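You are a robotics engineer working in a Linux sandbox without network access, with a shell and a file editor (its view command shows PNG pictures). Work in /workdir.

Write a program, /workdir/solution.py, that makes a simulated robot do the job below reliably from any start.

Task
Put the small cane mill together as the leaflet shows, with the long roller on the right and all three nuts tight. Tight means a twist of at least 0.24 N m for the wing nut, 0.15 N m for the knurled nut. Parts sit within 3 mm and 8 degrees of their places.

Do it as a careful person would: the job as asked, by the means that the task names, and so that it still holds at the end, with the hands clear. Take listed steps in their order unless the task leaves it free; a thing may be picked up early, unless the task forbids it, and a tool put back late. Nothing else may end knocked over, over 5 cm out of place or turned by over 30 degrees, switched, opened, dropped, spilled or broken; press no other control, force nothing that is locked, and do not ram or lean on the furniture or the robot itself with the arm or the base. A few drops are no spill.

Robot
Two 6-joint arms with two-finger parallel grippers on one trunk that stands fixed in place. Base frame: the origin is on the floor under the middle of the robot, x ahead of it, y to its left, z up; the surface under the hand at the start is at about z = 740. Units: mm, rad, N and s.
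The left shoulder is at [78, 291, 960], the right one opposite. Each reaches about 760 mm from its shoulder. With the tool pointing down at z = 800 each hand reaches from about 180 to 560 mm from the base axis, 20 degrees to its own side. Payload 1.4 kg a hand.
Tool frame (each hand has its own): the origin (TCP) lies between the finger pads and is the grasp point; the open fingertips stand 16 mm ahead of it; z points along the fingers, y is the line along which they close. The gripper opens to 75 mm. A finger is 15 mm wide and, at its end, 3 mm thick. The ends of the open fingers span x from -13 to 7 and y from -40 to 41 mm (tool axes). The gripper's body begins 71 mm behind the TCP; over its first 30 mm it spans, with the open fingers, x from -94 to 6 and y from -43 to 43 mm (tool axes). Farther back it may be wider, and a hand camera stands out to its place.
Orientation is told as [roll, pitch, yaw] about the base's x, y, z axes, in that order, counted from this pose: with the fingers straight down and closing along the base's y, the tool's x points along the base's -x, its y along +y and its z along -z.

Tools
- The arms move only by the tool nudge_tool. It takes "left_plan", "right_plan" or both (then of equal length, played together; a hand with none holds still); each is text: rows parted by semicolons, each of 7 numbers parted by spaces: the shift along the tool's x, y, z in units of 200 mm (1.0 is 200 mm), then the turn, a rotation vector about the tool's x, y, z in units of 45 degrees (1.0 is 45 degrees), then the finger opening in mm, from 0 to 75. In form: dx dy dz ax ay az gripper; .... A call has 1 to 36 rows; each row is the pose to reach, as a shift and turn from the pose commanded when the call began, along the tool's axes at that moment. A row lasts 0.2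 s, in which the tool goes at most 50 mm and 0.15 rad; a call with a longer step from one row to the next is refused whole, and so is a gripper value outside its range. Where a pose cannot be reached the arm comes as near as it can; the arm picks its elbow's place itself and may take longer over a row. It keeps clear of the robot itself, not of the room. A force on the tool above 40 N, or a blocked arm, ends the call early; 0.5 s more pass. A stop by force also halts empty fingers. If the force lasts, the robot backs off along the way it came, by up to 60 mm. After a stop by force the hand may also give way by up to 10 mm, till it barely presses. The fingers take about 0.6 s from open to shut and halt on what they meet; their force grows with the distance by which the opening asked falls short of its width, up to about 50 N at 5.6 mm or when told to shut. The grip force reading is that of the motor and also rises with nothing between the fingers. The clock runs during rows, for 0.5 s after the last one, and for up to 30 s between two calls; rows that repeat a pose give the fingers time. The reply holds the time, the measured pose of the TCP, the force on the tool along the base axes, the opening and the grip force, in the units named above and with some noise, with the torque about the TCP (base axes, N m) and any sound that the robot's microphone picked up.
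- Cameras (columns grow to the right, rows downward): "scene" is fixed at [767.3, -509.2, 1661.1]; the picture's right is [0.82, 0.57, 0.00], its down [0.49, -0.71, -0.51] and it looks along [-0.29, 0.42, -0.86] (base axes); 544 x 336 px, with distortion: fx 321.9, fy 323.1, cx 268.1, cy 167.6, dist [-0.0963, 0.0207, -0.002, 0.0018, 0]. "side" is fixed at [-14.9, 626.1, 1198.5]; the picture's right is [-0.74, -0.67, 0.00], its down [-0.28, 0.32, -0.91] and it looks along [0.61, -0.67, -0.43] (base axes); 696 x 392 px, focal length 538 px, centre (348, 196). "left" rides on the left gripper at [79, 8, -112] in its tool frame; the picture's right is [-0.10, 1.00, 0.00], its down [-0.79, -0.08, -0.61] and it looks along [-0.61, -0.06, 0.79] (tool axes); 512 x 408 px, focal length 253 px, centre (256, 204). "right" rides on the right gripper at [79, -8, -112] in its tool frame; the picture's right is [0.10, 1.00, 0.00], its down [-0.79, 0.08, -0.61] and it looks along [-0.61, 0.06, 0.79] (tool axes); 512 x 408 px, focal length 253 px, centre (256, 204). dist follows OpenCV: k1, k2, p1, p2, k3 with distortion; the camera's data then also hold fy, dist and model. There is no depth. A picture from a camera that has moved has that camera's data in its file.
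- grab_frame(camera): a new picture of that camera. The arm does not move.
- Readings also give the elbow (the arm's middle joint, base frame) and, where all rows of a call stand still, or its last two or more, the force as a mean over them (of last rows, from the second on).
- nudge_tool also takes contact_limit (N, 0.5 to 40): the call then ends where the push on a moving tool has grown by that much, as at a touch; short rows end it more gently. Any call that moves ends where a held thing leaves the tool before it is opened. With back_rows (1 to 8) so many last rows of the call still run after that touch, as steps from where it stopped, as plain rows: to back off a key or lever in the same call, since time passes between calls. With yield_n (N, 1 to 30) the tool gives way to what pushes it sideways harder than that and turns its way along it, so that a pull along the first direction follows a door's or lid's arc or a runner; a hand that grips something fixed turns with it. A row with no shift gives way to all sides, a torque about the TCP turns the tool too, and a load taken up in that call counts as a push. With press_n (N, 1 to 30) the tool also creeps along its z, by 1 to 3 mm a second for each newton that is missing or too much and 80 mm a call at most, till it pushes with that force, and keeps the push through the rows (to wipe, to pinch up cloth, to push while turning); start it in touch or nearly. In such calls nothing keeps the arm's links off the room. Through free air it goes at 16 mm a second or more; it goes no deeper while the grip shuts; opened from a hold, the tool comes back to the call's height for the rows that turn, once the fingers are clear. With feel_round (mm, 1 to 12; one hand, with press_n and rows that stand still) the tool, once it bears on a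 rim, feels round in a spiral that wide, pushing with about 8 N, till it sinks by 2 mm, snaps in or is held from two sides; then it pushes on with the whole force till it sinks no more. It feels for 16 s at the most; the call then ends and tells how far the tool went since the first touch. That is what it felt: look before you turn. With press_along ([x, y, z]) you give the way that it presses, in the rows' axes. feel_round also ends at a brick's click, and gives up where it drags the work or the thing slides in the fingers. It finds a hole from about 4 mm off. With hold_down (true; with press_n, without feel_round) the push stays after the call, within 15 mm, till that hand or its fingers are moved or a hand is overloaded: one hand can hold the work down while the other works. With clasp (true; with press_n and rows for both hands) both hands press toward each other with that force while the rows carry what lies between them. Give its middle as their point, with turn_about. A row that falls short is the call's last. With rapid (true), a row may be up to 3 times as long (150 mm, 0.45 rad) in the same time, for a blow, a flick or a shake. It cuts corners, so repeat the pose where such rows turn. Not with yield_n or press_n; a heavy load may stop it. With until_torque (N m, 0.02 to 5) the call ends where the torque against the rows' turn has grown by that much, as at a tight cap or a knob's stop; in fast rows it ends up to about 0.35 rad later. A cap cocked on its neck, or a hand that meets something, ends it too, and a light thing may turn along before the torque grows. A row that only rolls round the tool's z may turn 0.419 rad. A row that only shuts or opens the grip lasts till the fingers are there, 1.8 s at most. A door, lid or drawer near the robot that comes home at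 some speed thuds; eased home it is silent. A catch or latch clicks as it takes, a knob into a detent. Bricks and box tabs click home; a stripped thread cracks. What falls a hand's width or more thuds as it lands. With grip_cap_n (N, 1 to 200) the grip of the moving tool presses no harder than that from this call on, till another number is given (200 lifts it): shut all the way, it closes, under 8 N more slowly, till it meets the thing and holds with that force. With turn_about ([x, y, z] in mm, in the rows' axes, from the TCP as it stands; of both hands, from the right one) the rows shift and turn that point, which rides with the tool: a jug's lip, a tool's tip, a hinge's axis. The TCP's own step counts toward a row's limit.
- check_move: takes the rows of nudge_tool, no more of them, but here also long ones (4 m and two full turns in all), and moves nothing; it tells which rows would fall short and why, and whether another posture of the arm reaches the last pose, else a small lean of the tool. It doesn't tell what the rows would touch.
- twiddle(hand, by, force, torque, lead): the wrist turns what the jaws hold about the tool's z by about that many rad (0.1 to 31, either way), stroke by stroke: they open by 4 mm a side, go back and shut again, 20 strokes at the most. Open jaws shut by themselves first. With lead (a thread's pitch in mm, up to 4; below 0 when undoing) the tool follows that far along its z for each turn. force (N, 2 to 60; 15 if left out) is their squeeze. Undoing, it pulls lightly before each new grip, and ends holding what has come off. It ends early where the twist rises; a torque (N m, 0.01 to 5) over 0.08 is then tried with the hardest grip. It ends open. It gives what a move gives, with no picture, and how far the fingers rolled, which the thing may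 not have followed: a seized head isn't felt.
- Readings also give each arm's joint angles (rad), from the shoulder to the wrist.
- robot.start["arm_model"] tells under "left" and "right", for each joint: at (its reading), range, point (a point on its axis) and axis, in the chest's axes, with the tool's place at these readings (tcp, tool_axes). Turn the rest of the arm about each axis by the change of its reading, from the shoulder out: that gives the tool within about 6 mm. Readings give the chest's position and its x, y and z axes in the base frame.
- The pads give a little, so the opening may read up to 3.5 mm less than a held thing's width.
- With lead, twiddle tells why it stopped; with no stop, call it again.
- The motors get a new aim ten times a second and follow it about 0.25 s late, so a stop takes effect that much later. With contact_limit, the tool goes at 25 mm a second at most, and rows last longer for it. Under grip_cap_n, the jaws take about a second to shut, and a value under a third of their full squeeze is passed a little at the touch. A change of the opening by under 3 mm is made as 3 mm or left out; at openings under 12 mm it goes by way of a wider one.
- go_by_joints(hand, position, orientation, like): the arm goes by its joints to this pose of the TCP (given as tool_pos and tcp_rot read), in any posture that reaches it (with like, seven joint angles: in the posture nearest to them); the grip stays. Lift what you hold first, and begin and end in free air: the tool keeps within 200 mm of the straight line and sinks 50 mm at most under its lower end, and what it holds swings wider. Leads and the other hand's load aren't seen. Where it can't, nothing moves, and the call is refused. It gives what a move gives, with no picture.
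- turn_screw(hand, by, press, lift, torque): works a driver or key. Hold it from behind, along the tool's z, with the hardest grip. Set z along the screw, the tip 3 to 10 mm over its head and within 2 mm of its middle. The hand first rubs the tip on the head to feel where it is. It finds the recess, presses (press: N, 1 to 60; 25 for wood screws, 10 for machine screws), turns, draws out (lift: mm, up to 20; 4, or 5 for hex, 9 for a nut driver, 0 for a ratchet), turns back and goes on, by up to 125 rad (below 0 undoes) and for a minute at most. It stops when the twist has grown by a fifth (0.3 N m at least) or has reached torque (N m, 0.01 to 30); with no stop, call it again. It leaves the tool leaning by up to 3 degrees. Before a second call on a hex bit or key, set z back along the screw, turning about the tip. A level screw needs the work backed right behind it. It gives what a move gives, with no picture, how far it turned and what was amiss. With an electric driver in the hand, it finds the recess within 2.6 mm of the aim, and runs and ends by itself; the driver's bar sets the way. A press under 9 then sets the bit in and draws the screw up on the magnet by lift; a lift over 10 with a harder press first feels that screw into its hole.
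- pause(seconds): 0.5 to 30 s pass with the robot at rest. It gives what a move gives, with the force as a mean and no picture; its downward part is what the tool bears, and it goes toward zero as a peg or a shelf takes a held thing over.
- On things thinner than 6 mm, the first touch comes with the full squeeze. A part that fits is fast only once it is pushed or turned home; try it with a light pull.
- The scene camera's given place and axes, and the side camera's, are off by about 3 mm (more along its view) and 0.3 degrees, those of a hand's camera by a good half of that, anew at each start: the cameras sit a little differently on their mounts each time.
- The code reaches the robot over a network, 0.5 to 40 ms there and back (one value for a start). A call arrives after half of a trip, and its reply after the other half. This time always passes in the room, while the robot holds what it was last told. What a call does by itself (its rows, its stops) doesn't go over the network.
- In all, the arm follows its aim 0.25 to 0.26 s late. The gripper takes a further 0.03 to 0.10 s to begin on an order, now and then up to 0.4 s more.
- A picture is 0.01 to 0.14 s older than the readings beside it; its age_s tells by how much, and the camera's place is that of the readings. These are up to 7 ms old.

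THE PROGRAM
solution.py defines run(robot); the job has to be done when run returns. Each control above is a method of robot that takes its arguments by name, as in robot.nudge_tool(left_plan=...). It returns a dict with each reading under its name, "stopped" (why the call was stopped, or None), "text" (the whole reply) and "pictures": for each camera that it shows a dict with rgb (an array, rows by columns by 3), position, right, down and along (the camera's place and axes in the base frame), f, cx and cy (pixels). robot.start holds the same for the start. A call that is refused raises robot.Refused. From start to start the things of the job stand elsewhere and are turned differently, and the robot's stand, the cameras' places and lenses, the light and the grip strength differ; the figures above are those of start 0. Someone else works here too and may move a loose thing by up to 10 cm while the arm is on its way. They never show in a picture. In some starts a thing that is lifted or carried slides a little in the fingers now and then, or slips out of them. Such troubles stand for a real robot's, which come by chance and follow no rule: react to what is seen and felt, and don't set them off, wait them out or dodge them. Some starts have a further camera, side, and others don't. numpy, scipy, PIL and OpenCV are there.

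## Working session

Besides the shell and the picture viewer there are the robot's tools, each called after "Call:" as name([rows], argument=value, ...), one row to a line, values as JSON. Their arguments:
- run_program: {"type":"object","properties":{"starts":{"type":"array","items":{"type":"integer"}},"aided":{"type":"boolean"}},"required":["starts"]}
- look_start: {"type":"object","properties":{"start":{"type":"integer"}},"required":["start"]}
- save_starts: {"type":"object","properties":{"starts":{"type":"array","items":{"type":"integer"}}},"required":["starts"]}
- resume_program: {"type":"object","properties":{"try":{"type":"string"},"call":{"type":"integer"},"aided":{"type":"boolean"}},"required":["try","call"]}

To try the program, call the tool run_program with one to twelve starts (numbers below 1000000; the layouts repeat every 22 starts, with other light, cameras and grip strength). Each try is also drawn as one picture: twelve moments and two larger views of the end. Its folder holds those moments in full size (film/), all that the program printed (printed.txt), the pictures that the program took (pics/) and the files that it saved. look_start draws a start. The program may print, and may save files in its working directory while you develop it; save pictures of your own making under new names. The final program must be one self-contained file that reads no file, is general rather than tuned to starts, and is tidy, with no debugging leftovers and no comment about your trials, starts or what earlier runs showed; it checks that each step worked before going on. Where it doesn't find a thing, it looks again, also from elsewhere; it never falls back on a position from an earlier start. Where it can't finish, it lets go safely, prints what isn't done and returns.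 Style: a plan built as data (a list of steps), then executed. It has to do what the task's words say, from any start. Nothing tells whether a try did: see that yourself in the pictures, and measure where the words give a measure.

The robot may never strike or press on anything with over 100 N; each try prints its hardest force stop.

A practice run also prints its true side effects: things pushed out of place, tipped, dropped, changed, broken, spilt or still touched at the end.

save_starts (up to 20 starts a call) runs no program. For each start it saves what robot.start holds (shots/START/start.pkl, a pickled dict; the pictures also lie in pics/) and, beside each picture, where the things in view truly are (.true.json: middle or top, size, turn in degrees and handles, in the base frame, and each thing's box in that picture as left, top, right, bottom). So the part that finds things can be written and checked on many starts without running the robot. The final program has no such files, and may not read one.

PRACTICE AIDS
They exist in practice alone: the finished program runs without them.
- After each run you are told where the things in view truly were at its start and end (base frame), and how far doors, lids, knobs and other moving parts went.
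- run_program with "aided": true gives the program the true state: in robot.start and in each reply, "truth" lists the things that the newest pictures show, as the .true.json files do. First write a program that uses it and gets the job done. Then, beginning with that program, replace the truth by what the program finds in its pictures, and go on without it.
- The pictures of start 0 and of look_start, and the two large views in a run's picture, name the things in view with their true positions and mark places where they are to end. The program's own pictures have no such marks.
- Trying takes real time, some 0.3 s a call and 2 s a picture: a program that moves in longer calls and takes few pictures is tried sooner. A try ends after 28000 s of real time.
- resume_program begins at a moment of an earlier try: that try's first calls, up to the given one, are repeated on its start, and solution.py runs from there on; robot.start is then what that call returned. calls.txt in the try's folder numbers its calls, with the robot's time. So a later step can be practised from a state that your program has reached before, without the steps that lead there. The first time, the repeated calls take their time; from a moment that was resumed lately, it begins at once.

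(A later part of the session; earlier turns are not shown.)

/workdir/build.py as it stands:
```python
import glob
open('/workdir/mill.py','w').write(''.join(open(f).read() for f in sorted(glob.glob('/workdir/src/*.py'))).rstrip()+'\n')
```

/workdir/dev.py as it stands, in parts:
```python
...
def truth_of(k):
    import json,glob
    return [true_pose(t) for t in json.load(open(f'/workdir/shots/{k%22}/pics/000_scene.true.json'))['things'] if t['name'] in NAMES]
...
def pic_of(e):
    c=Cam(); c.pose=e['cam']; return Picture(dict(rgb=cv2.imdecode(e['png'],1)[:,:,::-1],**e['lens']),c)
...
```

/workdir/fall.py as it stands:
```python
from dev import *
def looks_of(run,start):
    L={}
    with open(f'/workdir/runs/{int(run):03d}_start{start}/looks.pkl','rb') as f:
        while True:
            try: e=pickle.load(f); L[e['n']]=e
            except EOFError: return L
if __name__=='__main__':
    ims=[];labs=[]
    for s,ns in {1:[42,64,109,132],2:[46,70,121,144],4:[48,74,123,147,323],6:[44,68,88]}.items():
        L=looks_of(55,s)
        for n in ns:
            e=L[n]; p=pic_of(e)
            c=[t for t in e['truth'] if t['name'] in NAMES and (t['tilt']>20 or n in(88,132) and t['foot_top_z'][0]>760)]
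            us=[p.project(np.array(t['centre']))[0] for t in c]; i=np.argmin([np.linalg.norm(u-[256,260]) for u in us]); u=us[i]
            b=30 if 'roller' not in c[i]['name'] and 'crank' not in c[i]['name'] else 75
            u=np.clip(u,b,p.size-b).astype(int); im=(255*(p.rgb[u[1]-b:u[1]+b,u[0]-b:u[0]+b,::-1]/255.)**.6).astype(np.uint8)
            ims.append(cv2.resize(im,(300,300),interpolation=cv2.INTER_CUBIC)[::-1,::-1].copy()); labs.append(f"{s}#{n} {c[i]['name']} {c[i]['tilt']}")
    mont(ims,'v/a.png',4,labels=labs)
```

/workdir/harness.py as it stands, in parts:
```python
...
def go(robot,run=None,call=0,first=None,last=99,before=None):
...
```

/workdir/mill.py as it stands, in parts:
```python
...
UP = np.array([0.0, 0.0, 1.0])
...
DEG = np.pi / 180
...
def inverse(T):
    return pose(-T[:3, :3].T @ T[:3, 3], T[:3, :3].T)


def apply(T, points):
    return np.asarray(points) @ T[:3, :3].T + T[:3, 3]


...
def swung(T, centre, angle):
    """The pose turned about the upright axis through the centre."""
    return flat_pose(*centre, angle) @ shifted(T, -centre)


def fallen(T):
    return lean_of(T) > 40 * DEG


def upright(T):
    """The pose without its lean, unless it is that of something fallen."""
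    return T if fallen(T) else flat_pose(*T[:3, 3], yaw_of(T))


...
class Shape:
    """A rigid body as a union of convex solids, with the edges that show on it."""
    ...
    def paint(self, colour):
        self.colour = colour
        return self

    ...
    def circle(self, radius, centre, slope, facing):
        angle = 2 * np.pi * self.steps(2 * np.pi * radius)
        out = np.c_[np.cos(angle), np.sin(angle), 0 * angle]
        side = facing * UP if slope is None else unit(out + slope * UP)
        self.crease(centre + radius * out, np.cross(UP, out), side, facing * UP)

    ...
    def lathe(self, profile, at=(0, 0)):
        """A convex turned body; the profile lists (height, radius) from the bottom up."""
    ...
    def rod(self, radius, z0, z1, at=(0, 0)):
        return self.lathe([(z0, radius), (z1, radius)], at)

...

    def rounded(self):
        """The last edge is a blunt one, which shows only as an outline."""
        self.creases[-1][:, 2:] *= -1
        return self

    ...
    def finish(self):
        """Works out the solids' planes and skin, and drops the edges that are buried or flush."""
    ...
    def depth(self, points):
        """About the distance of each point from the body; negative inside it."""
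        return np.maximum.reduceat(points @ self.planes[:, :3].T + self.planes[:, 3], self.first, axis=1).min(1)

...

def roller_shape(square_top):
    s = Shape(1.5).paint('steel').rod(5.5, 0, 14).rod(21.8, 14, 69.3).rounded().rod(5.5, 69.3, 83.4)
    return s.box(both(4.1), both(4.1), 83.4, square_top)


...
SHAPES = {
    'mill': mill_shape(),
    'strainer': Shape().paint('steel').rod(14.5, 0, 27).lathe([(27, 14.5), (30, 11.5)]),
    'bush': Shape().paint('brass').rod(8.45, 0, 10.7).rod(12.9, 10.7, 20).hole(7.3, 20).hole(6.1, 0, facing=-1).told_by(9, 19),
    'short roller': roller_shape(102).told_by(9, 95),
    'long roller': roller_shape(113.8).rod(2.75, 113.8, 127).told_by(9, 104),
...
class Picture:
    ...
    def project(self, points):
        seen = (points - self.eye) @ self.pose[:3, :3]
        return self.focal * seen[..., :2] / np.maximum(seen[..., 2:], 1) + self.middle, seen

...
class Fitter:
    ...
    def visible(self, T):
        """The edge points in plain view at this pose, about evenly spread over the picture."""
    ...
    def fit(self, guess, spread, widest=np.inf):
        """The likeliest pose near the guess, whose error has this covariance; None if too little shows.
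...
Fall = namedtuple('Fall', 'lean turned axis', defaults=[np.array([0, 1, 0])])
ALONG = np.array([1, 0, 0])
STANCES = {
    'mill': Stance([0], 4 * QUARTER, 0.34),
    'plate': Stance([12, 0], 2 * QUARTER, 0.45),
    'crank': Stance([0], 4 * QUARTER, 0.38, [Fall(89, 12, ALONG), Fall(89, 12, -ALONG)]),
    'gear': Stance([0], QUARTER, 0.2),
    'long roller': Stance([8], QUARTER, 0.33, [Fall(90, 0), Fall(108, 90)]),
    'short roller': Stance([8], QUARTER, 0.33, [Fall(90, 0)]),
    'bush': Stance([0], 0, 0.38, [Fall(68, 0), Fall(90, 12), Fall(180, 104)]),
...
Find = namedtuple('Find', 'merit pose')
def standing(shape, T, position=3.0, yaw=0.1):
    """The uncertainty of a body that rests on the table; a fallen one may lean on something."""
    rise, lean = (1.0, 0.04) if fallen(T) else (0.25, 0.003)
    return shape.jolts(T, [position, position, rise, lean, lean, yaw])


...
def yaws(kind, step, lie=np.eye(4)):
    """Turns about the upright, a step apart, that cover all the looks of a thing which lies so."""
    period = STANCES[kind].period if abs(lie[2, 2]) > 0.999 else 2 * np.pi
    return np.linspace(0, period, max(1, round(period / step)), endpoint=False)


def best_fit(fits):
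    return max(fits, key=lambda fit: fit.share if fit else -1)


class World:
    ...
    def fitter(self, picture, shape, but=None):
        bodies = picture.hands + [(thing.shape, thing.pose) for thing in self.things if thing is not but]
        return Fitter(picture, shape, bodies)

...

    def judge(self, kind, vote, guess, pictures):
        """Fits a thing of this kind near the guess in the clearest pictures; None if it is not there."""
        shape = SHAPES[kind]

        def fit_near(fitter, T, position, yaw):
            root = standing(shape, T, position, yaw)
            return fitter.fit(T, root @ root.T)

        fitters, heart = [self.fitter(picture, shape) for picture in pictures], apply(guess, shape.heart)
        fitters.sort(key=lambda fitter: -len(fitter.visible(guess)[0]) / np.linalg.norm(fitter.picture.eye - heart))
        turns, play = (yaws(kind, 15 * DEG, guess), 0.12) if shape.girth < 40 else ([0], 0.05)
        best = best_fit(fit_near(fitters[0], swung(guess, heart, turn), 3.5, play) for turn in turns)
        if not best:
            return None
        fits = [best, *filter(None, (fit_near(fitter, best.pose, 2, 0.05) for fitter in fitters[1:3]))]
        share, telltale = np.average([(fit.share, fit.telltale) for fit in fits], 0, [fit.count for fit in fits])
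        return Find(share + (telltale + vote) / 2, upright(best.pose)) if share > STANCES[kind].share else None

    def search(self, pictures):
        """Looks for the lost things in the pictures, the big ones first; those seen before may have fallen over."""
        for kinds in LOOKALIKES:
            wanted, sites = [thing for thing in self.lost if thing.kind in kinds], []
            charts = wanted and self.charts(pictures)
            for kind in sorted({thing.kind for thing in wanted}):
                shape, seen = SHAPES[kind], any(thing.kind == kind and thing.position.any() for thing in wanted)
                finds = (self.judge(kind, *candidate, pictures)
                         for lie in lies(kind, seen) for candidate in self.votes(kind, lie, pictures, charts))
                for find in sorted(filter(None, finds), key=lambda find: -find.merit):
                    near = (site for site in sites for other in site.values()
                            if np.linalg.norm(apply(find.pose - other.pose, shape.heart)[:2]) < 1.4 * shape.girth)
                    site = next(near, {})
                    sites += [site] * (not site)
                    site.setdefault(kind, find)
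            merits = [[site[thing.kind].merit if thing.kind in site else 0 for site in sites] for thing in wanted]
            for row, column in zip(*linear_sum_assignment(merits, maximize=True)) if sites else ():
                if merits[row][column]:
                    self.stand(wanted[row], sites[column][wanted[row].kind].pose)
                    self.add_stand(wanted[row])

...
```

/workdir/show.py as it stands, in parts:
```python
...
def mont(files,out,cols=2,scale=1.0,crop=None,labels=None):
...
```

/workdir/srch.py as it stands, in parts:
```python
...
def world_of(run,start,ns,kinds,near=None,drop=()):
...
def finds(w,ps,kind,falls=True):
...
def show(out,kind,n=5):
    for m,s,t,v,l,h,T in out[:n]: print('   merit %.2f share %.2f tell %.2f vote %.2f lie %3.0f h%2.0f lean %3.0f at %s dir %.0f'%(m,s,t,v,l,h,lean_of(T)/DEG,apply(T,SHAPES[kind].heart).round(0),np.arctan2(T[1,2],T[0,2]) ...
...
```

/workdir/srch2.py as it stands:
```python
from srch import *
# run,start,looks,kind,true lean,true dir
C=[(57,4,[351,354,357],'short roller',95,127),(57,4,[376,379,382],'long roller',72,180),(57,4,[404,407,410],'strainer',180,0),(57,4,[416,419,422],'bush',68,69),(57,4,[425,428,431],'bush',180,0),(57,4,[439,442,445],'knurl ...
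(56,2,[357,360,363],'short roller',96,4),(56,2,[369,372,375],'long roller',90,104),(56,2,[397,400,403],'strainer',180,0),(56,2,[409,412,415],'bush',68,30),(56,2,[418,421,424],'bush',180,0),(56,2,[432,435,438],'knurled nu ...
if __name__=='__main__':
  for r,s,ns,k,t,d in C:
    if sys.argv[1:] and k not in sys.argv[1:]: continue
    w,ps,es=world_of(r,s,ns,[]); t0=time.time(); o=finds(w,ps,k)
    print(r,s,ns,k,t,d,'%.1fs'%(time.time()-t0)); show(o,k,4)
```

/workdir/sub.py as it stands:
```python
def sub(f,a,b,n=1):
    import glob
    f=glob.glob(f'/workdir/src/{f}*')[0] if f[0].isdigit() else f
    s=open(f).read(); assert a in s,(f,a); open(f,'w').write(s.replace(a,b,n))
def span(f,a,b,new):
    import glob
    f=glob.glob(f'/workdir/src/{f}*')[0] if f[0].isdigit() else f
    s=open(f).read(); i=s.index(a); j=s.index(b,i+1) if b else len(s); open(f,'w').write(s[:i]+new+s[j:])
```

```bash
cd /workdir && cat runs/055_start1/printed.txt | cut -c1-200;  grep -v "travel\|ease" runs/058_start1/log.txt | grep "found\|====\|lost" | grep -v "lost \[\]" | cut -c1-150; cat > vf2.py <<'EOF'
from srch import *
def crops(items,b=36,cols=4,size=300):
    ims=[];labs=[]
    for run,s,P,ns in items:
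        L=looks_of(run,s)
        for n in ns:
            e=L[n]; p=pic_of(e); u=np.clip(p.project(np.array(P,float))[0],b,p.size-b).astype(int)
            im=(255*(p.rgb[u[1]-b:u[1]+b,u[0]-b:u[0]+b,::-1]/255.)**.6).astype(np.uint8); ims.append(cv2.resize(im,(size,size),interpolation=cv2.INTER_CUBIC)[::-1,::-1].copy()); labs.append(f'{s}#{n}')
    mont(ims,'v/a.png',cols,labels=labs)
if __name__=='__main__':
    L=looks_of(53,15); ns=[n for n,e in L.items() if e['focus'] and e['focus'][0][0]=='strainer'][:3]; P=L[ns[0]]['focus'][0][1][:3,3]+[0,0,15]
    crops([(57,4,(590,275,755),[404,407,410]),(56,2,(648,335,755),[397,400,403]),(58,1,(698,236,754),[471,474,477]),(53,15,P,ns)])
EOF
python3 vf2.py
```

```text
0 ok #22 26s; 
real 32 s, waited 23, cpu 7
strainer h183 ('d156', 't90', [-5, 34], 42)
bush h186 ('d41', 't180', [0, 20], 64)
bush h184 ('d65', 't180', [0, 20], 86)
short roller h169 ('d89', 't90', [-9, 52], 109)
long roller h96 ('d16', 't1', [44, 172], 132)
plate T the right arm was stopped: stopped in row 12 (right hand): the held thing left the tool; the commanded pose is now the measured one
wing nut h149 ('d7', 't0', [0, 21], 179)
wing nut h147 ('d56', 't0', [0, 21], 201)
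gear h120 ('d30', 't0', [0, 19], 228)
gear h98 ('d22', 't0', [0, 19], 251)
crank h84 ('d158', 't0', [0, 60], 295)
knurled nut h105 ('d45', 't0', [0, 14], 317)
#339 0s ===== short roller
#342 482s found short roller [531. 163. 762.] yaw -43 lean 89 dir -43 off 115 WRONG 
#351 498s still lost ['short roller']
#360 512s still lost ['short roller']
#382 544s found short roller [531. 163. 761.] yaw -42 lean 89 dir -43 off 115 WRONG 
#391 562s still lost ['short roller']
#419 601s found short roller [758. 524. 762.] yaw 105 lean 90 dir 105 off 334 WRONG 
#428 616s still lost ['short roller']
#428 616s ===== long roller
#431 622s found short roller [512. 180. 762.] yaw 139 lean 89 dir 138 off 80 WRONG 
#431 622s found long roller [484. -36. 770.] yaw 81 lean 106 dir 83 off 241 WRONG 
#440 640s still lost ['short roller']
#451 665s found short roller [554.  87. 763.] yaw -168 lean 89 dir -170 off 95 WRONG 
#451 665s found long roller [530. 163. 763.] yaw 136 lean 91 dir 136 off 69 WRONG 
#451 665s ===== crank
#454 678s found crank [ 384. -246.  751.] yaw 178 lean 86 dir -91 off 103 WRONG 
#463 693s found crank [ 421. -246.  745.] yaw -1 lean 0 dir 0 off 186 WRONG 
#463 693s ===== strainer
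#468 702s found strainer [702. 243. 755.] yaw -3 lean 91 dir -3 off 154 WRONG 
#477 715s found strainer [698. 236. 754.] yaw -9 lean 91 dir -9 off 151 WRONG 
#477 715s ===== bush
#480 723s found bush [483. 176. 745.] yaw -69 lean 179 dir 145 off 45 WRONG 
#480 723s still lost ['bush']
#489 738s found bush [468. 178. 753.] yaw -37 lean 72 dir -37 off 67 WRONG 
#489 738s found bush [603.  75. 753.] yaw -46 lean 90 dir -46 off 79 WRONG 
#489 738s ===== knurled nut
#494 747s found knurled nut [ 374. -320.  747.] yaw 1 lean 0 dir 0 off 4 
#503 762s found knurled nut [ 374. -319.  747.] yaw 2 lean 0 dir 0 off 3 
#503 762s ===== wing nut
#506 768s found wing nut [ 381. -184.  745.] yaw 6 lean 0 dir 0 off 41 WRONG 
#515 786s found wing nut [ 381. -184.  745.] yaw 7 lean 0 dir 0 off 41 WRONG 
```

View /workdir/v/a.png

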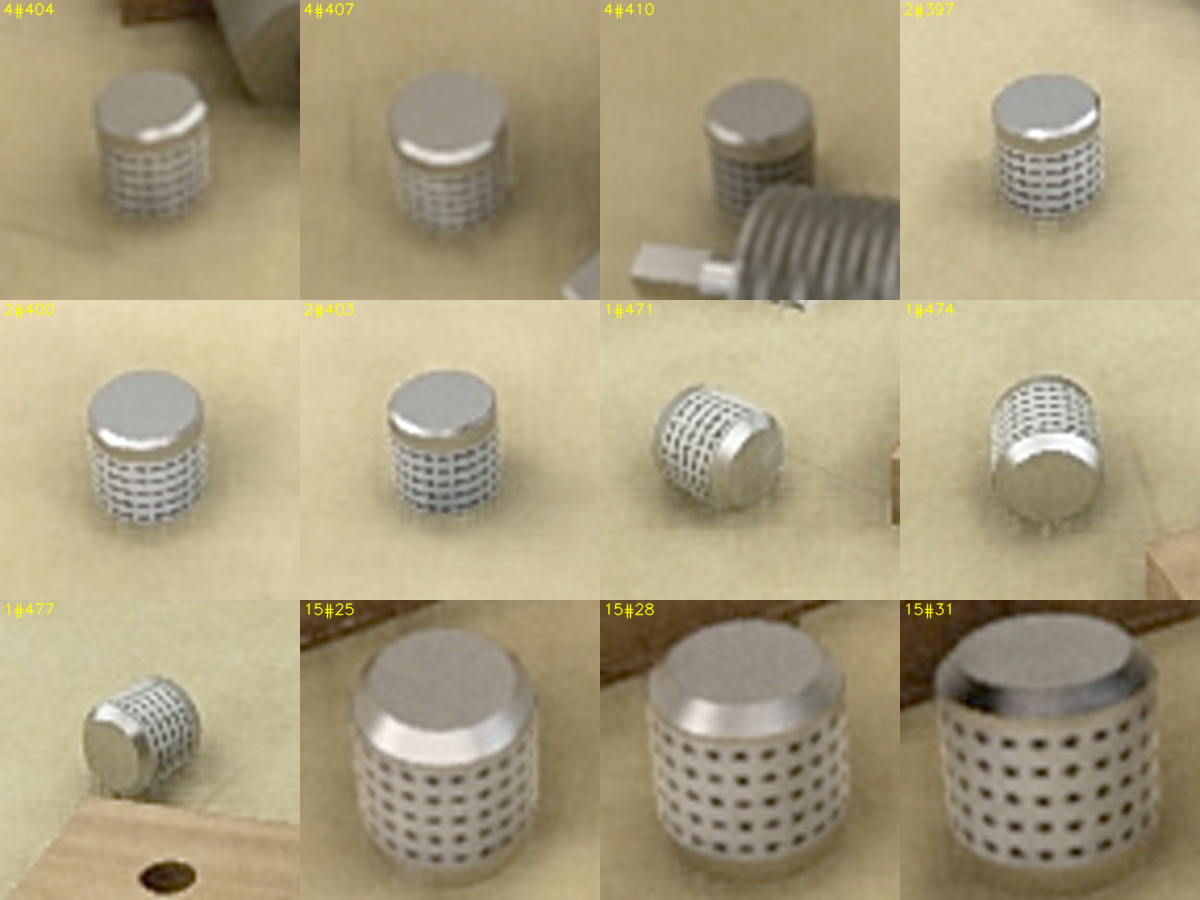

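```bash
cd /workdir && python3 - <<'EOF'
from vf2 import *
crops([(58,1,(520,150,754),[480,483,486,489,345,348])],b=110,cols=3,size=400)
EOF
```

```text
(no output)
```

View /workdir/v/a.png

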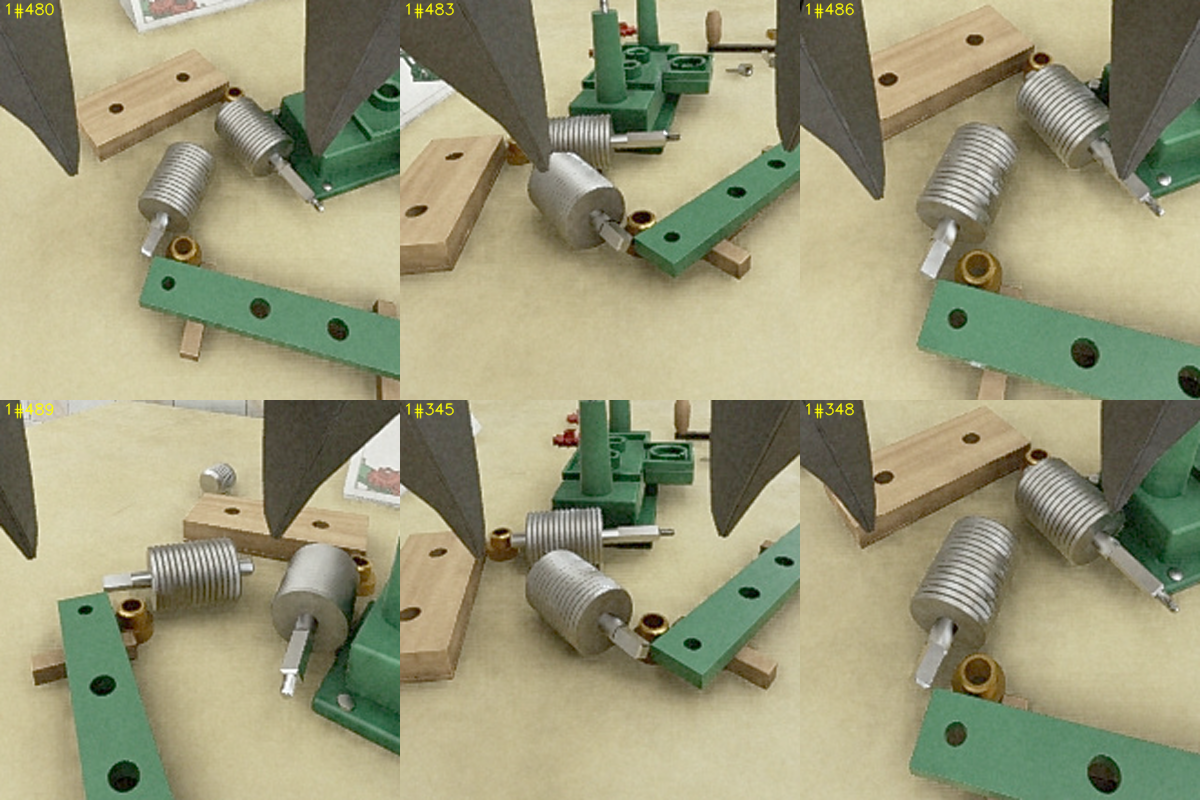

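```bash
cd /workdir && python3 - <<'EOF'
from sub import *
span('60','    def judge','    def search','''    def judge(self, kind, vote, guess, pictures):
        """Fits a thing of this kind near the guess in the clearest pictures; None if it is not there."""
        shape, heart = SHAPES[kind], apply(guess, SHAPES[kind].heart)
        if any(thing.shape.depth(apply(inverse(thing.pose), [heart])) < 0 for thing in self.things):
            return None

        def fit_near(fitter, T, position, yaw):
            root = standing(shape, T, position, yaw)
            return fitter.fit(T, root @ root.T)

        fitters = [self.fitter(picture, shape) for picture in pictures]
        fitters.sort(key=lambda fitter: -len(fitter.visible(guess)[0]) / np.linalg.norm(fitter.picture.eye - heart))
        if shape.girth < 40 and not fallen(guess) or fallen(guess) and shape.radius < 40:
            turns, play = yaws(kind, 15 * DEG, guess), 0.12
        else:
            turns, play = (np.radians([0, 12, -12, 180, 192, 168]) if fallen(guess) else [0]), 0.05
        best = best_fit(fit_near(fitters[0], swung(guess, heart, turn), 3.5, play) for turn in turns)
        if not best:
            return None
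        fits = [best, *filter(None, (fit_near(fitter, best.pose, 2, 0.05) for fitter in fitters[1:3]))]
        counts = [fit.count for fit in fits]
        share, telltale = np.average([(fit.share, fit.telltale) for fit in fits], 0, counts)
        merit = share * sum(counts) / (sum(counts) + 30) + (telltale + vote) / 2 - 0.05 * fallen(guess)
        return Find(merit, upright(best.pose)) if share > STANCES[kind].share else None

''')
sub('60','(1.0, 0.04) if fallen','(1.5, 0.07) if fallen')
sub('60',"[Fall(90, 0), Fall(108, 90)]","TOPPLED")
sub('60',"[Fall(90, 0)]","TOPPLED")
sub('60',"STANCES = {","TOPPLED = [Fall(74, 90), Fall(90, 0), Fall(107, 90)]\nSTANCES = {")
sub('srch2.py',"(56,2,[444,447,450],'wing nut',0,0)]","(56,2,[444,447,450],'wing nut',0,0),(58,1,[345,348,351],'short roller',90,136),(58,1,[471,474,477],'strainer',90,171),(58,1,[457,460,463],'crank',0,0),(53,15,[25,28,31],'strainer',0,0)]")
sub('srch2.py',"world_of(r,s,ns,[])","world_of(r,s,ns,[],drop=[k]*(r==53))")
EOF
python3 build.py; python3 srch2.py 'short roller' 'long roller' bush crank > v/p1.txt & cat > st1.py <<'EOF'
from srch2 import *
import itertools
cases=[c for c in C if c[3]=='strainer']; W=[world_of(r,s,ns,[],drop=['strainer']) for r,s,ns,*_ in cases]
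P=[(590,275),(648,335),(698,236),None]
def mk(r0,h0,band,top=11.5):
    s=Shape().paint('steel').lathe([(0,r0),(h0,14.5)])
    s.rod(14.5,h0,27).lathe([(27,14.5),(30,top)])
    if band: s.circle(14.5,np.r_[0,0,band],0,1); s.creases[-1][:,3]=s.creases[-1][:,2]
    return s.finish()
for par in [(14.4,1,0),(13,1.5,0),(12.5,2,0),(13,1.5,6),(12.5,2,6),(13,1.5,7)]:
    SHAPES['strainer']=mk(*par); out=[]
    for c,(w,ps,es),p in zip(cases,W,P):
        o=finds(w,ps,'strainer'); o=[x for x in o if np.linalg.norm(apply(x[-1],SHAPES['strainer'].heart)[:2]-(p or apply(o[0][-1],SHAPES['strainer'].heart)[:2]))<12]
        out.append('%d: '%c[4]+' '.join('%d%s %.2f/%.2f'%(x[4],'@%.0f'%(np.arctan2(x[-1][1,2],x[-1][0,2])/DEG) if x[4]==90 else '',x[0],x[1]) for x in o[:3]))
    print(par,' | '.join(out),flush=True)
EOF
python3 st1.py; wait; cat v/p1.txt
```

```text
(14.4, 1, 0) 180: 180 1.03/0.57 0 0.99/0.50 180 0.93/0.51 | 180: 180 1.09/0.57 0 1.07/0.52 90@-2 0.80/0.33 | 90: 90@-9 1.01/0.52 0 0.67/0.29 180 0.66/0.33 | 0: 0 1.08/0.57 0 1.02/0.55 0 0.96/0.55
(13, 1.5, 0) 180: 180 1.04/0.57 0 0.97/0.50 90@174 0.73/0.31 | 180: 180 1.19/0.63 0 1.11/0.54 0 0.93/0.53 | 90: 90@171 1.06/0.56 0 0.72/0.34 180 0.71/0.37 | 0: 0 1.08/0.57 0 1.05/0.56 0 0.99/0.54
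(12.5, 2, 0) 180: 180 1.06/0.60 0 0.99/0.50 90@-4 0.74/0.32 | 180: 180 1.15/0.61 0 1.11/0.55 0 0.94/0.53 | 90: 90@172 1.02/0.54 180 0.72/0.37 0 0.71/0.35 | 0: 0 0.96/0.48 0 0.95/0.51 0 0.93/0.50
(13, 1.5, 6) 180: 180 1.03/0.56 0 0.94/0.47 90@175 0.71/0.30 | 180: 180 1.21/0.64 0 1.07/0.51 0 0.90/0.51 | 90: 90@171 1.05/0.55 0 0.70/0.32 180 0.67/0.33 | 0: 0 1.06/0.56 0 1.00/0.53 0 0.94/0.50
(12.5, 2, 6) 180: 180 1.03/0.57 0 0.96/0.48 90@-5 0.70/0.29 | 180: 180 1.17/0.62 0 1.08/0.52 0 0.91/0.51 | 90: 90@171 1.01/0.53 180 0.72/0.36 0 0.71/0.34 | 0: 0 0.98/0.50 180 0.94/0.50 0 0.91/0.48
(13, 1.5, 7) 180: 180 1.04/0.57 0 0.93/0.47 90@-8 0.70/0.28 | 180: 180 1.17/0.61 0 1.07/0.51 0 0.89/0.50 | 90: 90@171 1.02/0.53 0 0.70/0.32 180 0.69/0.35 | 0: 0 1.00/0.51 0 0.98/0.52 0 0.92/0.49
57 4 [351, 354, 357] short roller 95 127 1.9s
   merit 0.86 share 0.41 tell 0.28 vote 0.76 lie 107 h41 lean  99 at [570. 206. 768.] dir 123
   merit 0.81 share 0.42 tell 0.09 vote 0.82 lie  90 h22 lean  84 at [574. 205. 763.] dir -56
   merit 0.67 share 0.33 tell 0.33 vote 0.58 lie 107 h41 lean 107 at [626.  15. 767.] dir -77
   merit 0.62 share 0.28 tell 0.33 vote 0.53 lie  90 h22 lean  92 at [623.  26. 762.] dir -56
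57 4 [376, 379, 382] long roller 72 180 2.0s
   merit 1.21 share 0.64 tell 0.54 vote 0.79 lie  74 h17 lean  71 at [616.  10. 767.] dir 176
   merit 1.08 share 0.58 tell 0.47 vote 0.73 lie  90 h22 lean  72 at [617.   6. 764.] dir 180
   merit 0.93 share 0.55 tell 0.17 vote 0.77 lie 107 h41 lean 111 at [616.  11. 767.] dir -10
   merit 0.65 share 0.32 tell 0.36 vote 0.46 lie  90 h22 lean  92 at [574. 182. 762.] dir -56
57 4 [416, 419, 422] bush 68 69 1.4s
   merit 1.07 share 0.56 tell 0.39 vote 0.82 lie  68 h 8 lean  69 at [437.  19. 753.] dir 68
   merit 1.02 share 0.54 tell 0.38 vote 0.76 lie  90 h13 lean  70 at [437.  19. 752.] dir 69
   merit 0.69 share 0.25 tell 0.33 vote 0.68 lie 180 h20 lean 178 at [434.  17. 744.] dir -32
   merit 0.67 share 0.26 tell 0.15 vote 0.72 lie   0 h 0 lean   0 at [432.  18. 755.] dir -0
57 4 [425, 428, 431] bush 180 0 1.6s
   merit 0.81 share 0.51 tell 0.33 vote 0.46 lie 180 h20 lean 176 at [583. 140. 745.] dir -21
   merit 0.60 share 0.29 tell 0.41 vote 0.27 lie   0 h 0 lean   0 at [579. 141. 755.] dir 1
   merit 0.58 share 0.34 tell 0.28 vote 0.35 lie  90 h13 lean  85 at [577. 143. 753.] dir 161
   merit 0.58 share 0.37 tell 0.21 vote 0.37 lie  68 h 8 lean  65 at [578. 142. 753.] dir 150
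56 2 [357, 360, 363] short roller 96 4 3.5s
   merit 1.07 share 0.65 tell 0.35 vote 0.73 lie  90 h22 lean  95 at [696. 201. 761.] dir 3
   merit 1.01 share 0.62 tell 0.35 vote 0.67 lie 107 h41 lean  98 at [690. 206. 766.] dir -0
   merit 0.98 share 0.61 tell 0.31 vote 0.65 lie  74 h17 lean  95 at [692. 204. 764.] dir 4
   merit 0.86 share 0.46 tell 0.30 vote 0.66 lie  74 h17 lean  84 at [493. 148. 765.] dir 106
56 2 [369, 372, 375] long roller 90 104 2.6s
   merit 1.02 share 0.50 tell 0.44 vote 0.74 lie  90 h22 lean  91 at [495. 149. 761.] dir 103
   merit 0.99 share 0.48 tell 0.44 vote 0.70 lie  74 h17 lean  88 at [494. 149. 764.] dir 104
   merit 0.92 share 0.43 tell 0.42 vote 0.70 lie 107 h41 lean 101 at [491. 149. 769.] dir 98
   merit 0.69 share 0.38 tell 0.35 vote 0.46 lie  90 h22 lean  86 at [475. -44. 763.] dir -89
56 2 [409, 412, 415] bush 68 30 1.0s
   merit 1.06 share 0.58 tell 0.47 vote 0.69 lie  68 h 8 lean  70 at [456.  32. 754.] dir 30
   merit 0.91 share 0.48 tell 0.36 vote 0.69 lie  90 h13 lean  83 at [454.  30. 753.] dir 24
   merit 0.67 share 0.28 tell 0.33 vote 0.57 lie 180 h20 lean 178 at [452.  31. 744.] dir 176
   merit 0.66 share 0.32 tell 0.17 vote 0.57 lie   0 h 0 lean   0 at [452.  32. 755.] dir -0
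56 2 [418, 421, 424] bush 180 0 1.2s
   merit 0.97 share 0.58 tell 0.33 vote 0.64 lie 180 h20 lean 178 at [587. 121. 745.] dir -124
   merit 0.74 share 0.34 tell 0.30 vote 0.56 lie   0 h 0 lean   0 at [580. 124. 755.] dir 2
   merit 0.73 share 0.39 tell 0.24 vote 0.61 lie  68 h 8 lean  64 at [581. 124. 753.] dir 165
   merit 0.61 share 0.32 tell 0.19 vote 0.55 lie  90 h13 lean  84 at [581. 123. 753.] dir 163
58 1 [345, 348, 351] short roller 90 136 2.8s
   merit 0.69 share 0.26 tell 0.25 vote 0.74 lie  90 h22 lean  87 at [546. 144. 764.] dir 145
   merit 0.69 share 0.22 tell 0.32 vote 0.74 lie 107 h41 lean 103 at [548. 146. 769.] dir 135
   merit 0.62 share 0.20 tell 0.23 vote 0.73 lie  74 h17 lean  69 at [546. 140. 769.] dir -139
   merit 0.58 share 0.22 tell 0.28 vote 0.56 lie  74 h17 lean  74 at [520.  68. 768.] dir -72
58 1 [457, 460, 463] crank 0 0 0.4s
   merit 1.38 share 0.66 tell 0.66 vote 0.83 lie   0 h 0 lean   0 at [ 422. -246.  745.] dir -1
   merit 0.44 share 0.36 tell 0.37 vote 0.18 lie  89 h11 lean  84 at [517. 612. 752.] dir -10
   merit 0.42 share 0.31 tell 0.31 vote 0.16 lie   0 h 0 lean   0 at [671. 670. 745.] dir 70
   merit 0.42 share 0.36 tell 0.37 vote 0.21 lie  89 h11 lean  93 at [523. 618. 751.] dir -7
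```

```bash
cd /workdir && python3 - <<'EOF'
from sub import *
span('60','        if shape.girth < 40 and not fallen(guess) or','        if not best:','''        turns, play = (yaws(kind, 15 * DEG, guess), 0.12) if shape.girth < 40 else ([0], 0.05)
        spread = 3.5 + fallen(guess) * shape.radius / 12
        best = best_fit(fit_near(fitters[0], swung(guess, heart, turn), spread, play) for turn in turns)
''')
sub('20','''    def rounded(self):''','''    def band(self, radius, z):
        """A line that runs round a rod."""
        self.circle(radius, z * UP, 0, 1)
        self.creases[-1][:, 3] = self.creases[-1][:, 2]
        return self

    def rounded(self):''')
sub('20',"Shape().paint('steel').rod(14.5, 0, 27).lathe([(27, 14.5), (30, 11.5)]),","strainer_shape(),")
sub('20','def roller_shape','''def strainer_shape():
    s = Shape().paint('steel').lathe([(0, 13), (1.5, 14.5)]).rod(14.5, 1.5, 27).band(14.5, 6)
    return s.lathe([(27, 14.5), (30, 11.5)])


def roller_shape''')
EOF
python3 build.py; python3 srch2.py 'short roller' 'long roller' strainer | cut -c1-110 | awk '/^[0-9]/{n=0} n++<3' > v/p1.txt & cat srch0.py; timeout 500 python3 srch0.py 0 | cut -c1-200; wait; cat v/p1.txt
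```

```text
from srch import *
import glob,re
KINDS=[s.details[0].kind for s in PLAN if s.action is fit_part]
R=[(42,s) for s in(8,9,11,19)]+[(51,s) for s in(10,12,13)]+[(53,s) for s in(15,16,17)]+[(55,s) for s in(1,2,4,6)]+[(29,s) for s in(0,3,5,7)]
for run,s in R[int(sys.argv[1])::2]:
    L=looks_of(run,s); ns=[n for n in L if n<23 and 'mill' in dict(L[n]['things']) and len(L[n]['things'])==1]
    w,ps,es=world_of(run,s,ns,[]); w.lost=[Thing(w.belief,k) for k in KINDS]; t0=time.time()
    T=w.mill.pose; w.things=[]; m=w.find_mill(ps[0].__class__(dict(rgb=ps[0].rgb,f=ps[0].focal,cx=ps[0].middle[0]+.5,cy=ps[0].middle[1]+.5),w.right.camera)) if 0 else None
    w.things=[w.mill]; w.search(ps); tr=truth_of(s); E=[]
    for t in w.things[1:]:
        if t.kind in('rest','block'): continue
        E.append((t.kind,min(((t.position-T[:3,3]) for k,T in tr if k==t.kind),key=np.linalg.norm)))
    med=np.median([e for k,e in E],0)
    print(run,s,len(ns),'%.0fs'%(time.time()-t0),'lost',[t.kind for t in w.lost],[(k,(e-med).round(0)) for k,e in E if np.linalg.norm(e-med)>6],flush=True)
42 8 5 3s lost [] []
42 11 5 3s lost [] []
51 10 5 3s lost [] []
51 13 5 3s lost ['wing nut'] [('knurled nut', array([-7., -0., -0.]))]
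53 16 5 3s lost [] []
55 1 5 4s lost [] []
55 4 5 3s lost [] []
29 0 5 4s lost [] []
29 5 5 3s lost [] []
57 4 [351, 354, 357] short roller 95 127 5.7s
   merit 0.83 share 0.44 tell 0.10 vote 0.82 lie  90 h22 lean  84 at [575. 205. 762.] dir -56
   merit 0.77 share 0.40 tell 0.11 vote 0.76 lie  74 h17 lean  83 at [571. 205. 766.] dir -56
57 4 [376, 379, 382] long roller 72 180 6.1s
   merit 1.21 share 0.64 tell 0.56 vote 0.79 lie  74 h17 lean  71 at [616.  10. 767.] dir 176
   merit 1.05 share 0.55 tell 0.46 vote 0.73 lie  90 h22 lean  73 at [617.   6. 763.] dir 179
57 4 [404, 407, 410] strainer 180 0 3.4s
   merit 1.03 share 0.56 tell 0.56 vote 0.52 lie 180 h30 lean 178 at [590. 275. 755.] dir -5
   merit 0.98 share 0.53 tell 0.56 vote 0.48 lie 180 h30 lean 178 at [589. 275. 756.] dir 10
56 2 [357, 360, 363] short roller 96 4 9.2s
   merit 1.09 share 0.67 tell 0.35 vote 0.73 lie  90 h22 lean  95 at [696. 201. 761.] dir 3
   merit 1.07 share 0.63 tell 0.44 vote 0.67 lie 107 h41 lean  98 at [689. 207. 767.] dir -0
56 2 [369, 372, 375] long roller 90 104 7.3s
   merit 1.05 share 0.51 tell 0.47 vote 0.74 lie  90 h22 lean  89 at [495. 149. 762.] dir 104
   merit 0.93 share 0.46 tell 0.38 vote 0.70 lie  74 h17 lean  87 at [493. 149. 765.] dir 105
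56 2 [397, 400, 403] strainer 180 0 3.0s
   merit 1.20 share 0.64 tell 0.63 vote 0.66 lie 180 h30 lean 177 at [648. 334. 756.] dir -127
   merit 1.08 share 0.52 tell 0.52 vote 0.66 lie   0 h 0 lean   0 at [650. 335. 754.] dir -0
58 1 [345, 348, 351] short roller 90 136 7.2s
   merit 1.02 share 0.52 tell 0.41 vote 0.74 lie  90 h22 lean  92 at [532. 163. 761.] dir 134
   merit 0.90 share 0.46 tell 0.30 vote 0.73 lie  74 h17 lean  79 at [529. 164. 766.] dir 141
58 1 [471, 474, 477] strainer 90 171 3.5s
   merit 1.04 share 0.55 tell 0.56 vote 0.58 lie  90 h14 lean  91 at [698. 236. 755.] dir 171
   merit 1.00 share 0.86 tell 0.86 vote 0.39 lie  90 h14 lean  92 at [534. 143. 753.] dir -69
53 15 [25, 28, 31] strainer 0 0 5.2s
   merit 1.05 share 0.55 tell 0.55 vote 0.49 lie   0 h 0 lean   0 at [543. 219. 754.] dir -2
   merit 1.00 share 0.53 tell 0.54 vote 0.44 lie   0 h 0 lean   0 at [542. 219. 754.] dir 2
```

```bash
cd /workdir && python3 - <<'EOF'
from sub import *
sub('60','fit.share if fit else -1','fit.share + fit.telltale / 2 if fit else -1')
EOF
python3 build.py; grep "still lost" runs/051_start13/log.txt | head -3; python3 srch2.py 'short roller' 'long roller' 'wing nut' | cut -c1-110 | awk '/^[0-9]/{n=0} n++<3' > v/p1.txt & timeout 500 python3 srch0.py 1 | cut -c1-200; wait; cat v/p1.txt; cat runs/053_start16/states.txt; grep -n "TROUBLE\|STOPPED" runs/053_start16/log.txt | head -5 | cut -c1-200
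```

```text
#22 27s still lost []
42 9 5 4s lost [] []
42 19 5 4s lost [] []
51 12 5 5s lost [] []
53 15 5 4s lost [] []
53 17 5 4s lost [] []
55 2 5 3s lost [] []
55 6 5 4s lost [] []
29 3 5 5s lost [] []
29 7 5 3s lost [] []
57 4 [351, 354, 357] short roller 95 127 6.2s
   merit 1.01 share 0.47 tell 0.41 vote 0.82 lie  90 h22 lean  92 at [575. 204. 762.] dir 127
   merit 0.77 share 0.40 tell 0.11 vote 0.76 lie  74 h17 lean  83 at [571. 205. 766.] dir -56
57 4 [376, 379, 382] long roller 72 180 6.5s
   merit 1.21 share 0.64 tell 0.56 vote 0.79 lie  74 h17 lean  71 at [616.  10. 767.] dir 176
   merit 1.05 share 0.55 tell 0.46 vote 0.73 lie  90 h22 lean  73 at [617.   6. 763.] dir 179
57 4 [451, 454, 457] wing nut 0 0 3.3s
   merit 1.16 share 0.53 tell 0.52 vote 0.82 lie   0 h 0 lean   0 at [ 473. -288.  745.] dir 117
   merit 0.77 share 0.43 tell 0.44 vote 0.56 lie 109 h11 lean 109 at [ 460. -350.  749.] dir -75
56 2 [357, 360, 363] short roller 96 4 10.1s
   merit 1.10 share 0.66 tell 0.40 vote 0.73 lie  90 h22 lean  95 at [696. 201. 761.] dir 4
   merit 1.07 share 0.63 tell 0.44 vote 0.67 lie 107 h41 lean  98 at [689. 207. 767.] dir -0
56 2 [369, 372, 375] long roller 90 104 7.8s
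   merit 1.05 share 0.51 tell 0.47 vote 0.74 lie  90 h22 lean  89 at [495. 149. 762.] dir 104
   merit 0.93 share 0.46 tell 0.38 vote 0.70 lie  74 h17 lean  87 at [493. 149. 765.] dir 105
56 2 [444, 447, 450] wing nut 0 0 3.3s
   merit 1.18 share 0.60 tell 0.62 vote 0.68 lie   0 h 0 lean   0 at [ 441. -176.  745.] dir 126
   merit 1.03 share 0.47 tell 0.48 vote 0.83 lie 109 h11 lean  98 at [ 369. -255.  749.] dir 68
58 1 [345, 348, 351] short roller 90 136 7.4s
   merit 1.02 share 0.52 tell 0.41 vote 0.74 lie  90 h22 lean  92 at [532. 163. 761.] dir 134
   merit 0.90 share 0.46 tell 0.30 vote 0.73 lie  74 h17 lean  79 at [529. 164. 766.] dir 141
22 find the mill and its parts
75 put the strainer into the spout
121 press in the left bush
121 see that the left bush is home
29:#29 37s TROUBLE the strainer is not where it was @ confirm < reach < grasp < take < fetch < fit_part
145:#142 216s STOPPED stopped in row 7 (left hand): the held thing left the tool; the commanded pose is now the measured one
147:#144 217s TROUBLE the left arm was stopped: stopped in row 7 (left hand): the held thing left the tool; the commanded pose is now the measured one @ move < follow < go_to_any < travel < approach <
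166:#167 257s TROUBLE the fingers shut to 16 mm on the bush @ grasp < take < fetch < fit_part
177:#181 283s TROUBLE the fingers shut to 16 mm on the bush @ grasp < take < fetch < fit_part
```

```bash
cd /workdir && cat > solution.py <<'EOF'
import sys; sys.path.insert(0,'/workdir')
from harness import *
def run(robot): go(robot,53,121,last=5)
EOF
python3 - <<'EOF'
from vf2 import *
crops([(56,2,(369,-255,749),[441,444,447,450])],b=30)
L=looks_of(51,13); ns=[n for n in L if n<23 and 'mill' in dict(L[n]['things']) and len(L[n]['things'])==1]
w,ps,es=world_of(51,13,ns,[]); show(finds(w,ps,'wing nut',False),'wing nut'); print([T[:3,3] for k,T in truth_of(13) if k=='wing nut'])
EOF
```

```text
   merit 1.06 share 0.50 tell 0.50 vote 0.71 lie   0 h 0 lean   0 at [ 528. -274.  745.] dir -2
   merit 0.71 share 0.23 tell 0.24 vote 0.79 lie   0 h 0 lean   0 at [478. -31. 745.] dir 170
   merit 0.71 share 0.26 tell 0.27 vote 0.72 lie   0 h 0 lean   0 at [476. -79. 745.] dir 94
   merit 0.67 share 0.23 tell 0.23 vote 0.73 lie   0 h 0 lean   0 at [ 395. -131.  745.] dir 107
   merit 0.65 share 0.20 tell 0.21 vote 0.74 lie   0 h 0 lean   0 at [ 406. -172.  745.] dir 117
[array([ 531., -267.,  740.]), array([ 342., -248.,  740.])]
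```

Call:
resume_program(try="053_start16", call=121, aided=true)

```text
start 16: the program ran to its end; ended at 390 s after 120 calls; force stops 0; side effects: none; picture: runs/059_start16/film.png
truly, at the start (base frame, mm): brass bush middle [426.0, 26.0, 750.0], turned -110.0 degrees; short roller middle [666.0, 164.0, 799.0], turned -112.0 degrees; mill gear middle [649.0, -229.0, 749.0], turned -93.0 degrees; brass bush middle [519.0, 135.0, 750.0], turned -102.0 degrees; long roller middle [639.0, 97.0, 811.0], turned -112.0 degrees; mill gear middle [653.0, -337.0, 749.0], turned -66.0 degrees; bridge plate middle [449.0, 194.0, 757.0], turned -98.0 degrees; mill crank middle [551.0, -284.0, 770.0], turned -105.0 degrees; drain strainer middle [542.0, 291.0, 755.0], turned -70.0 degrees; wing nut middle [362.0, -131.0, 750.0], turned 3.0 degrees; wing nut middle [398.0, -177.0, 750.0], turned 34.0 degrees; knurled nut middle [404.0, -254.0, 747.0], turned -113.0 degrees; bridge rest middle [449.0, 194.0, 746.0], turned -98.0 degrees
truly, at the end (base frame, mm): brass bush middle [535.0, -27.0, 791.0], turned -92.0 degrees; short roller middle [666.0, 164.0, 799.0], turned -112.0 degrees; mill gear middle [649.0, -229.0, 749.0], turned -93.0 degrees; brass bush middle [535.0, -74.0, 791.0], turned 164.0 degrees; long roller middle [639.0, 97.0, 811.0], turned -112.0 degrees; mill gear middle [653.0, -337.0, 749.0], turned -66.0 degrees; bridge plate middle [449.0, 194.0, 757.0], turned -98.0 degrees; mill crank middle [551.0, -284.0, 770.0], turned -105.0 degrees; drain strainer middle [476.0, -51.0, 795.0], turned -124.0 degrees; wing nut middle [362.0, -131.0, 750.0], turned 3.0 degrees; wing nut middle [398.0, -177.0, 750.0], turned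 34.0 degrees; knurled nut middle [404.0, -254.0, 747.0], turned -113.0 degrees; bridge rest middle [449.0, 194.0, 746.0], turned -98.0 degrees; drilled block middle [653.0, 131.0, 751.0], turned -112.0 degrees; cane mill leaflet middle [825.0, -46.0, 873.0], turned -88.0 degrees
  the left arm was stopped: stopped in row 7 (left hand): the held thing left the tool; the commanded pose is now the measured one
4 ok #241 390s; 5 ok #241 390s; 
real 201 s, waited 164, cpu 38
```

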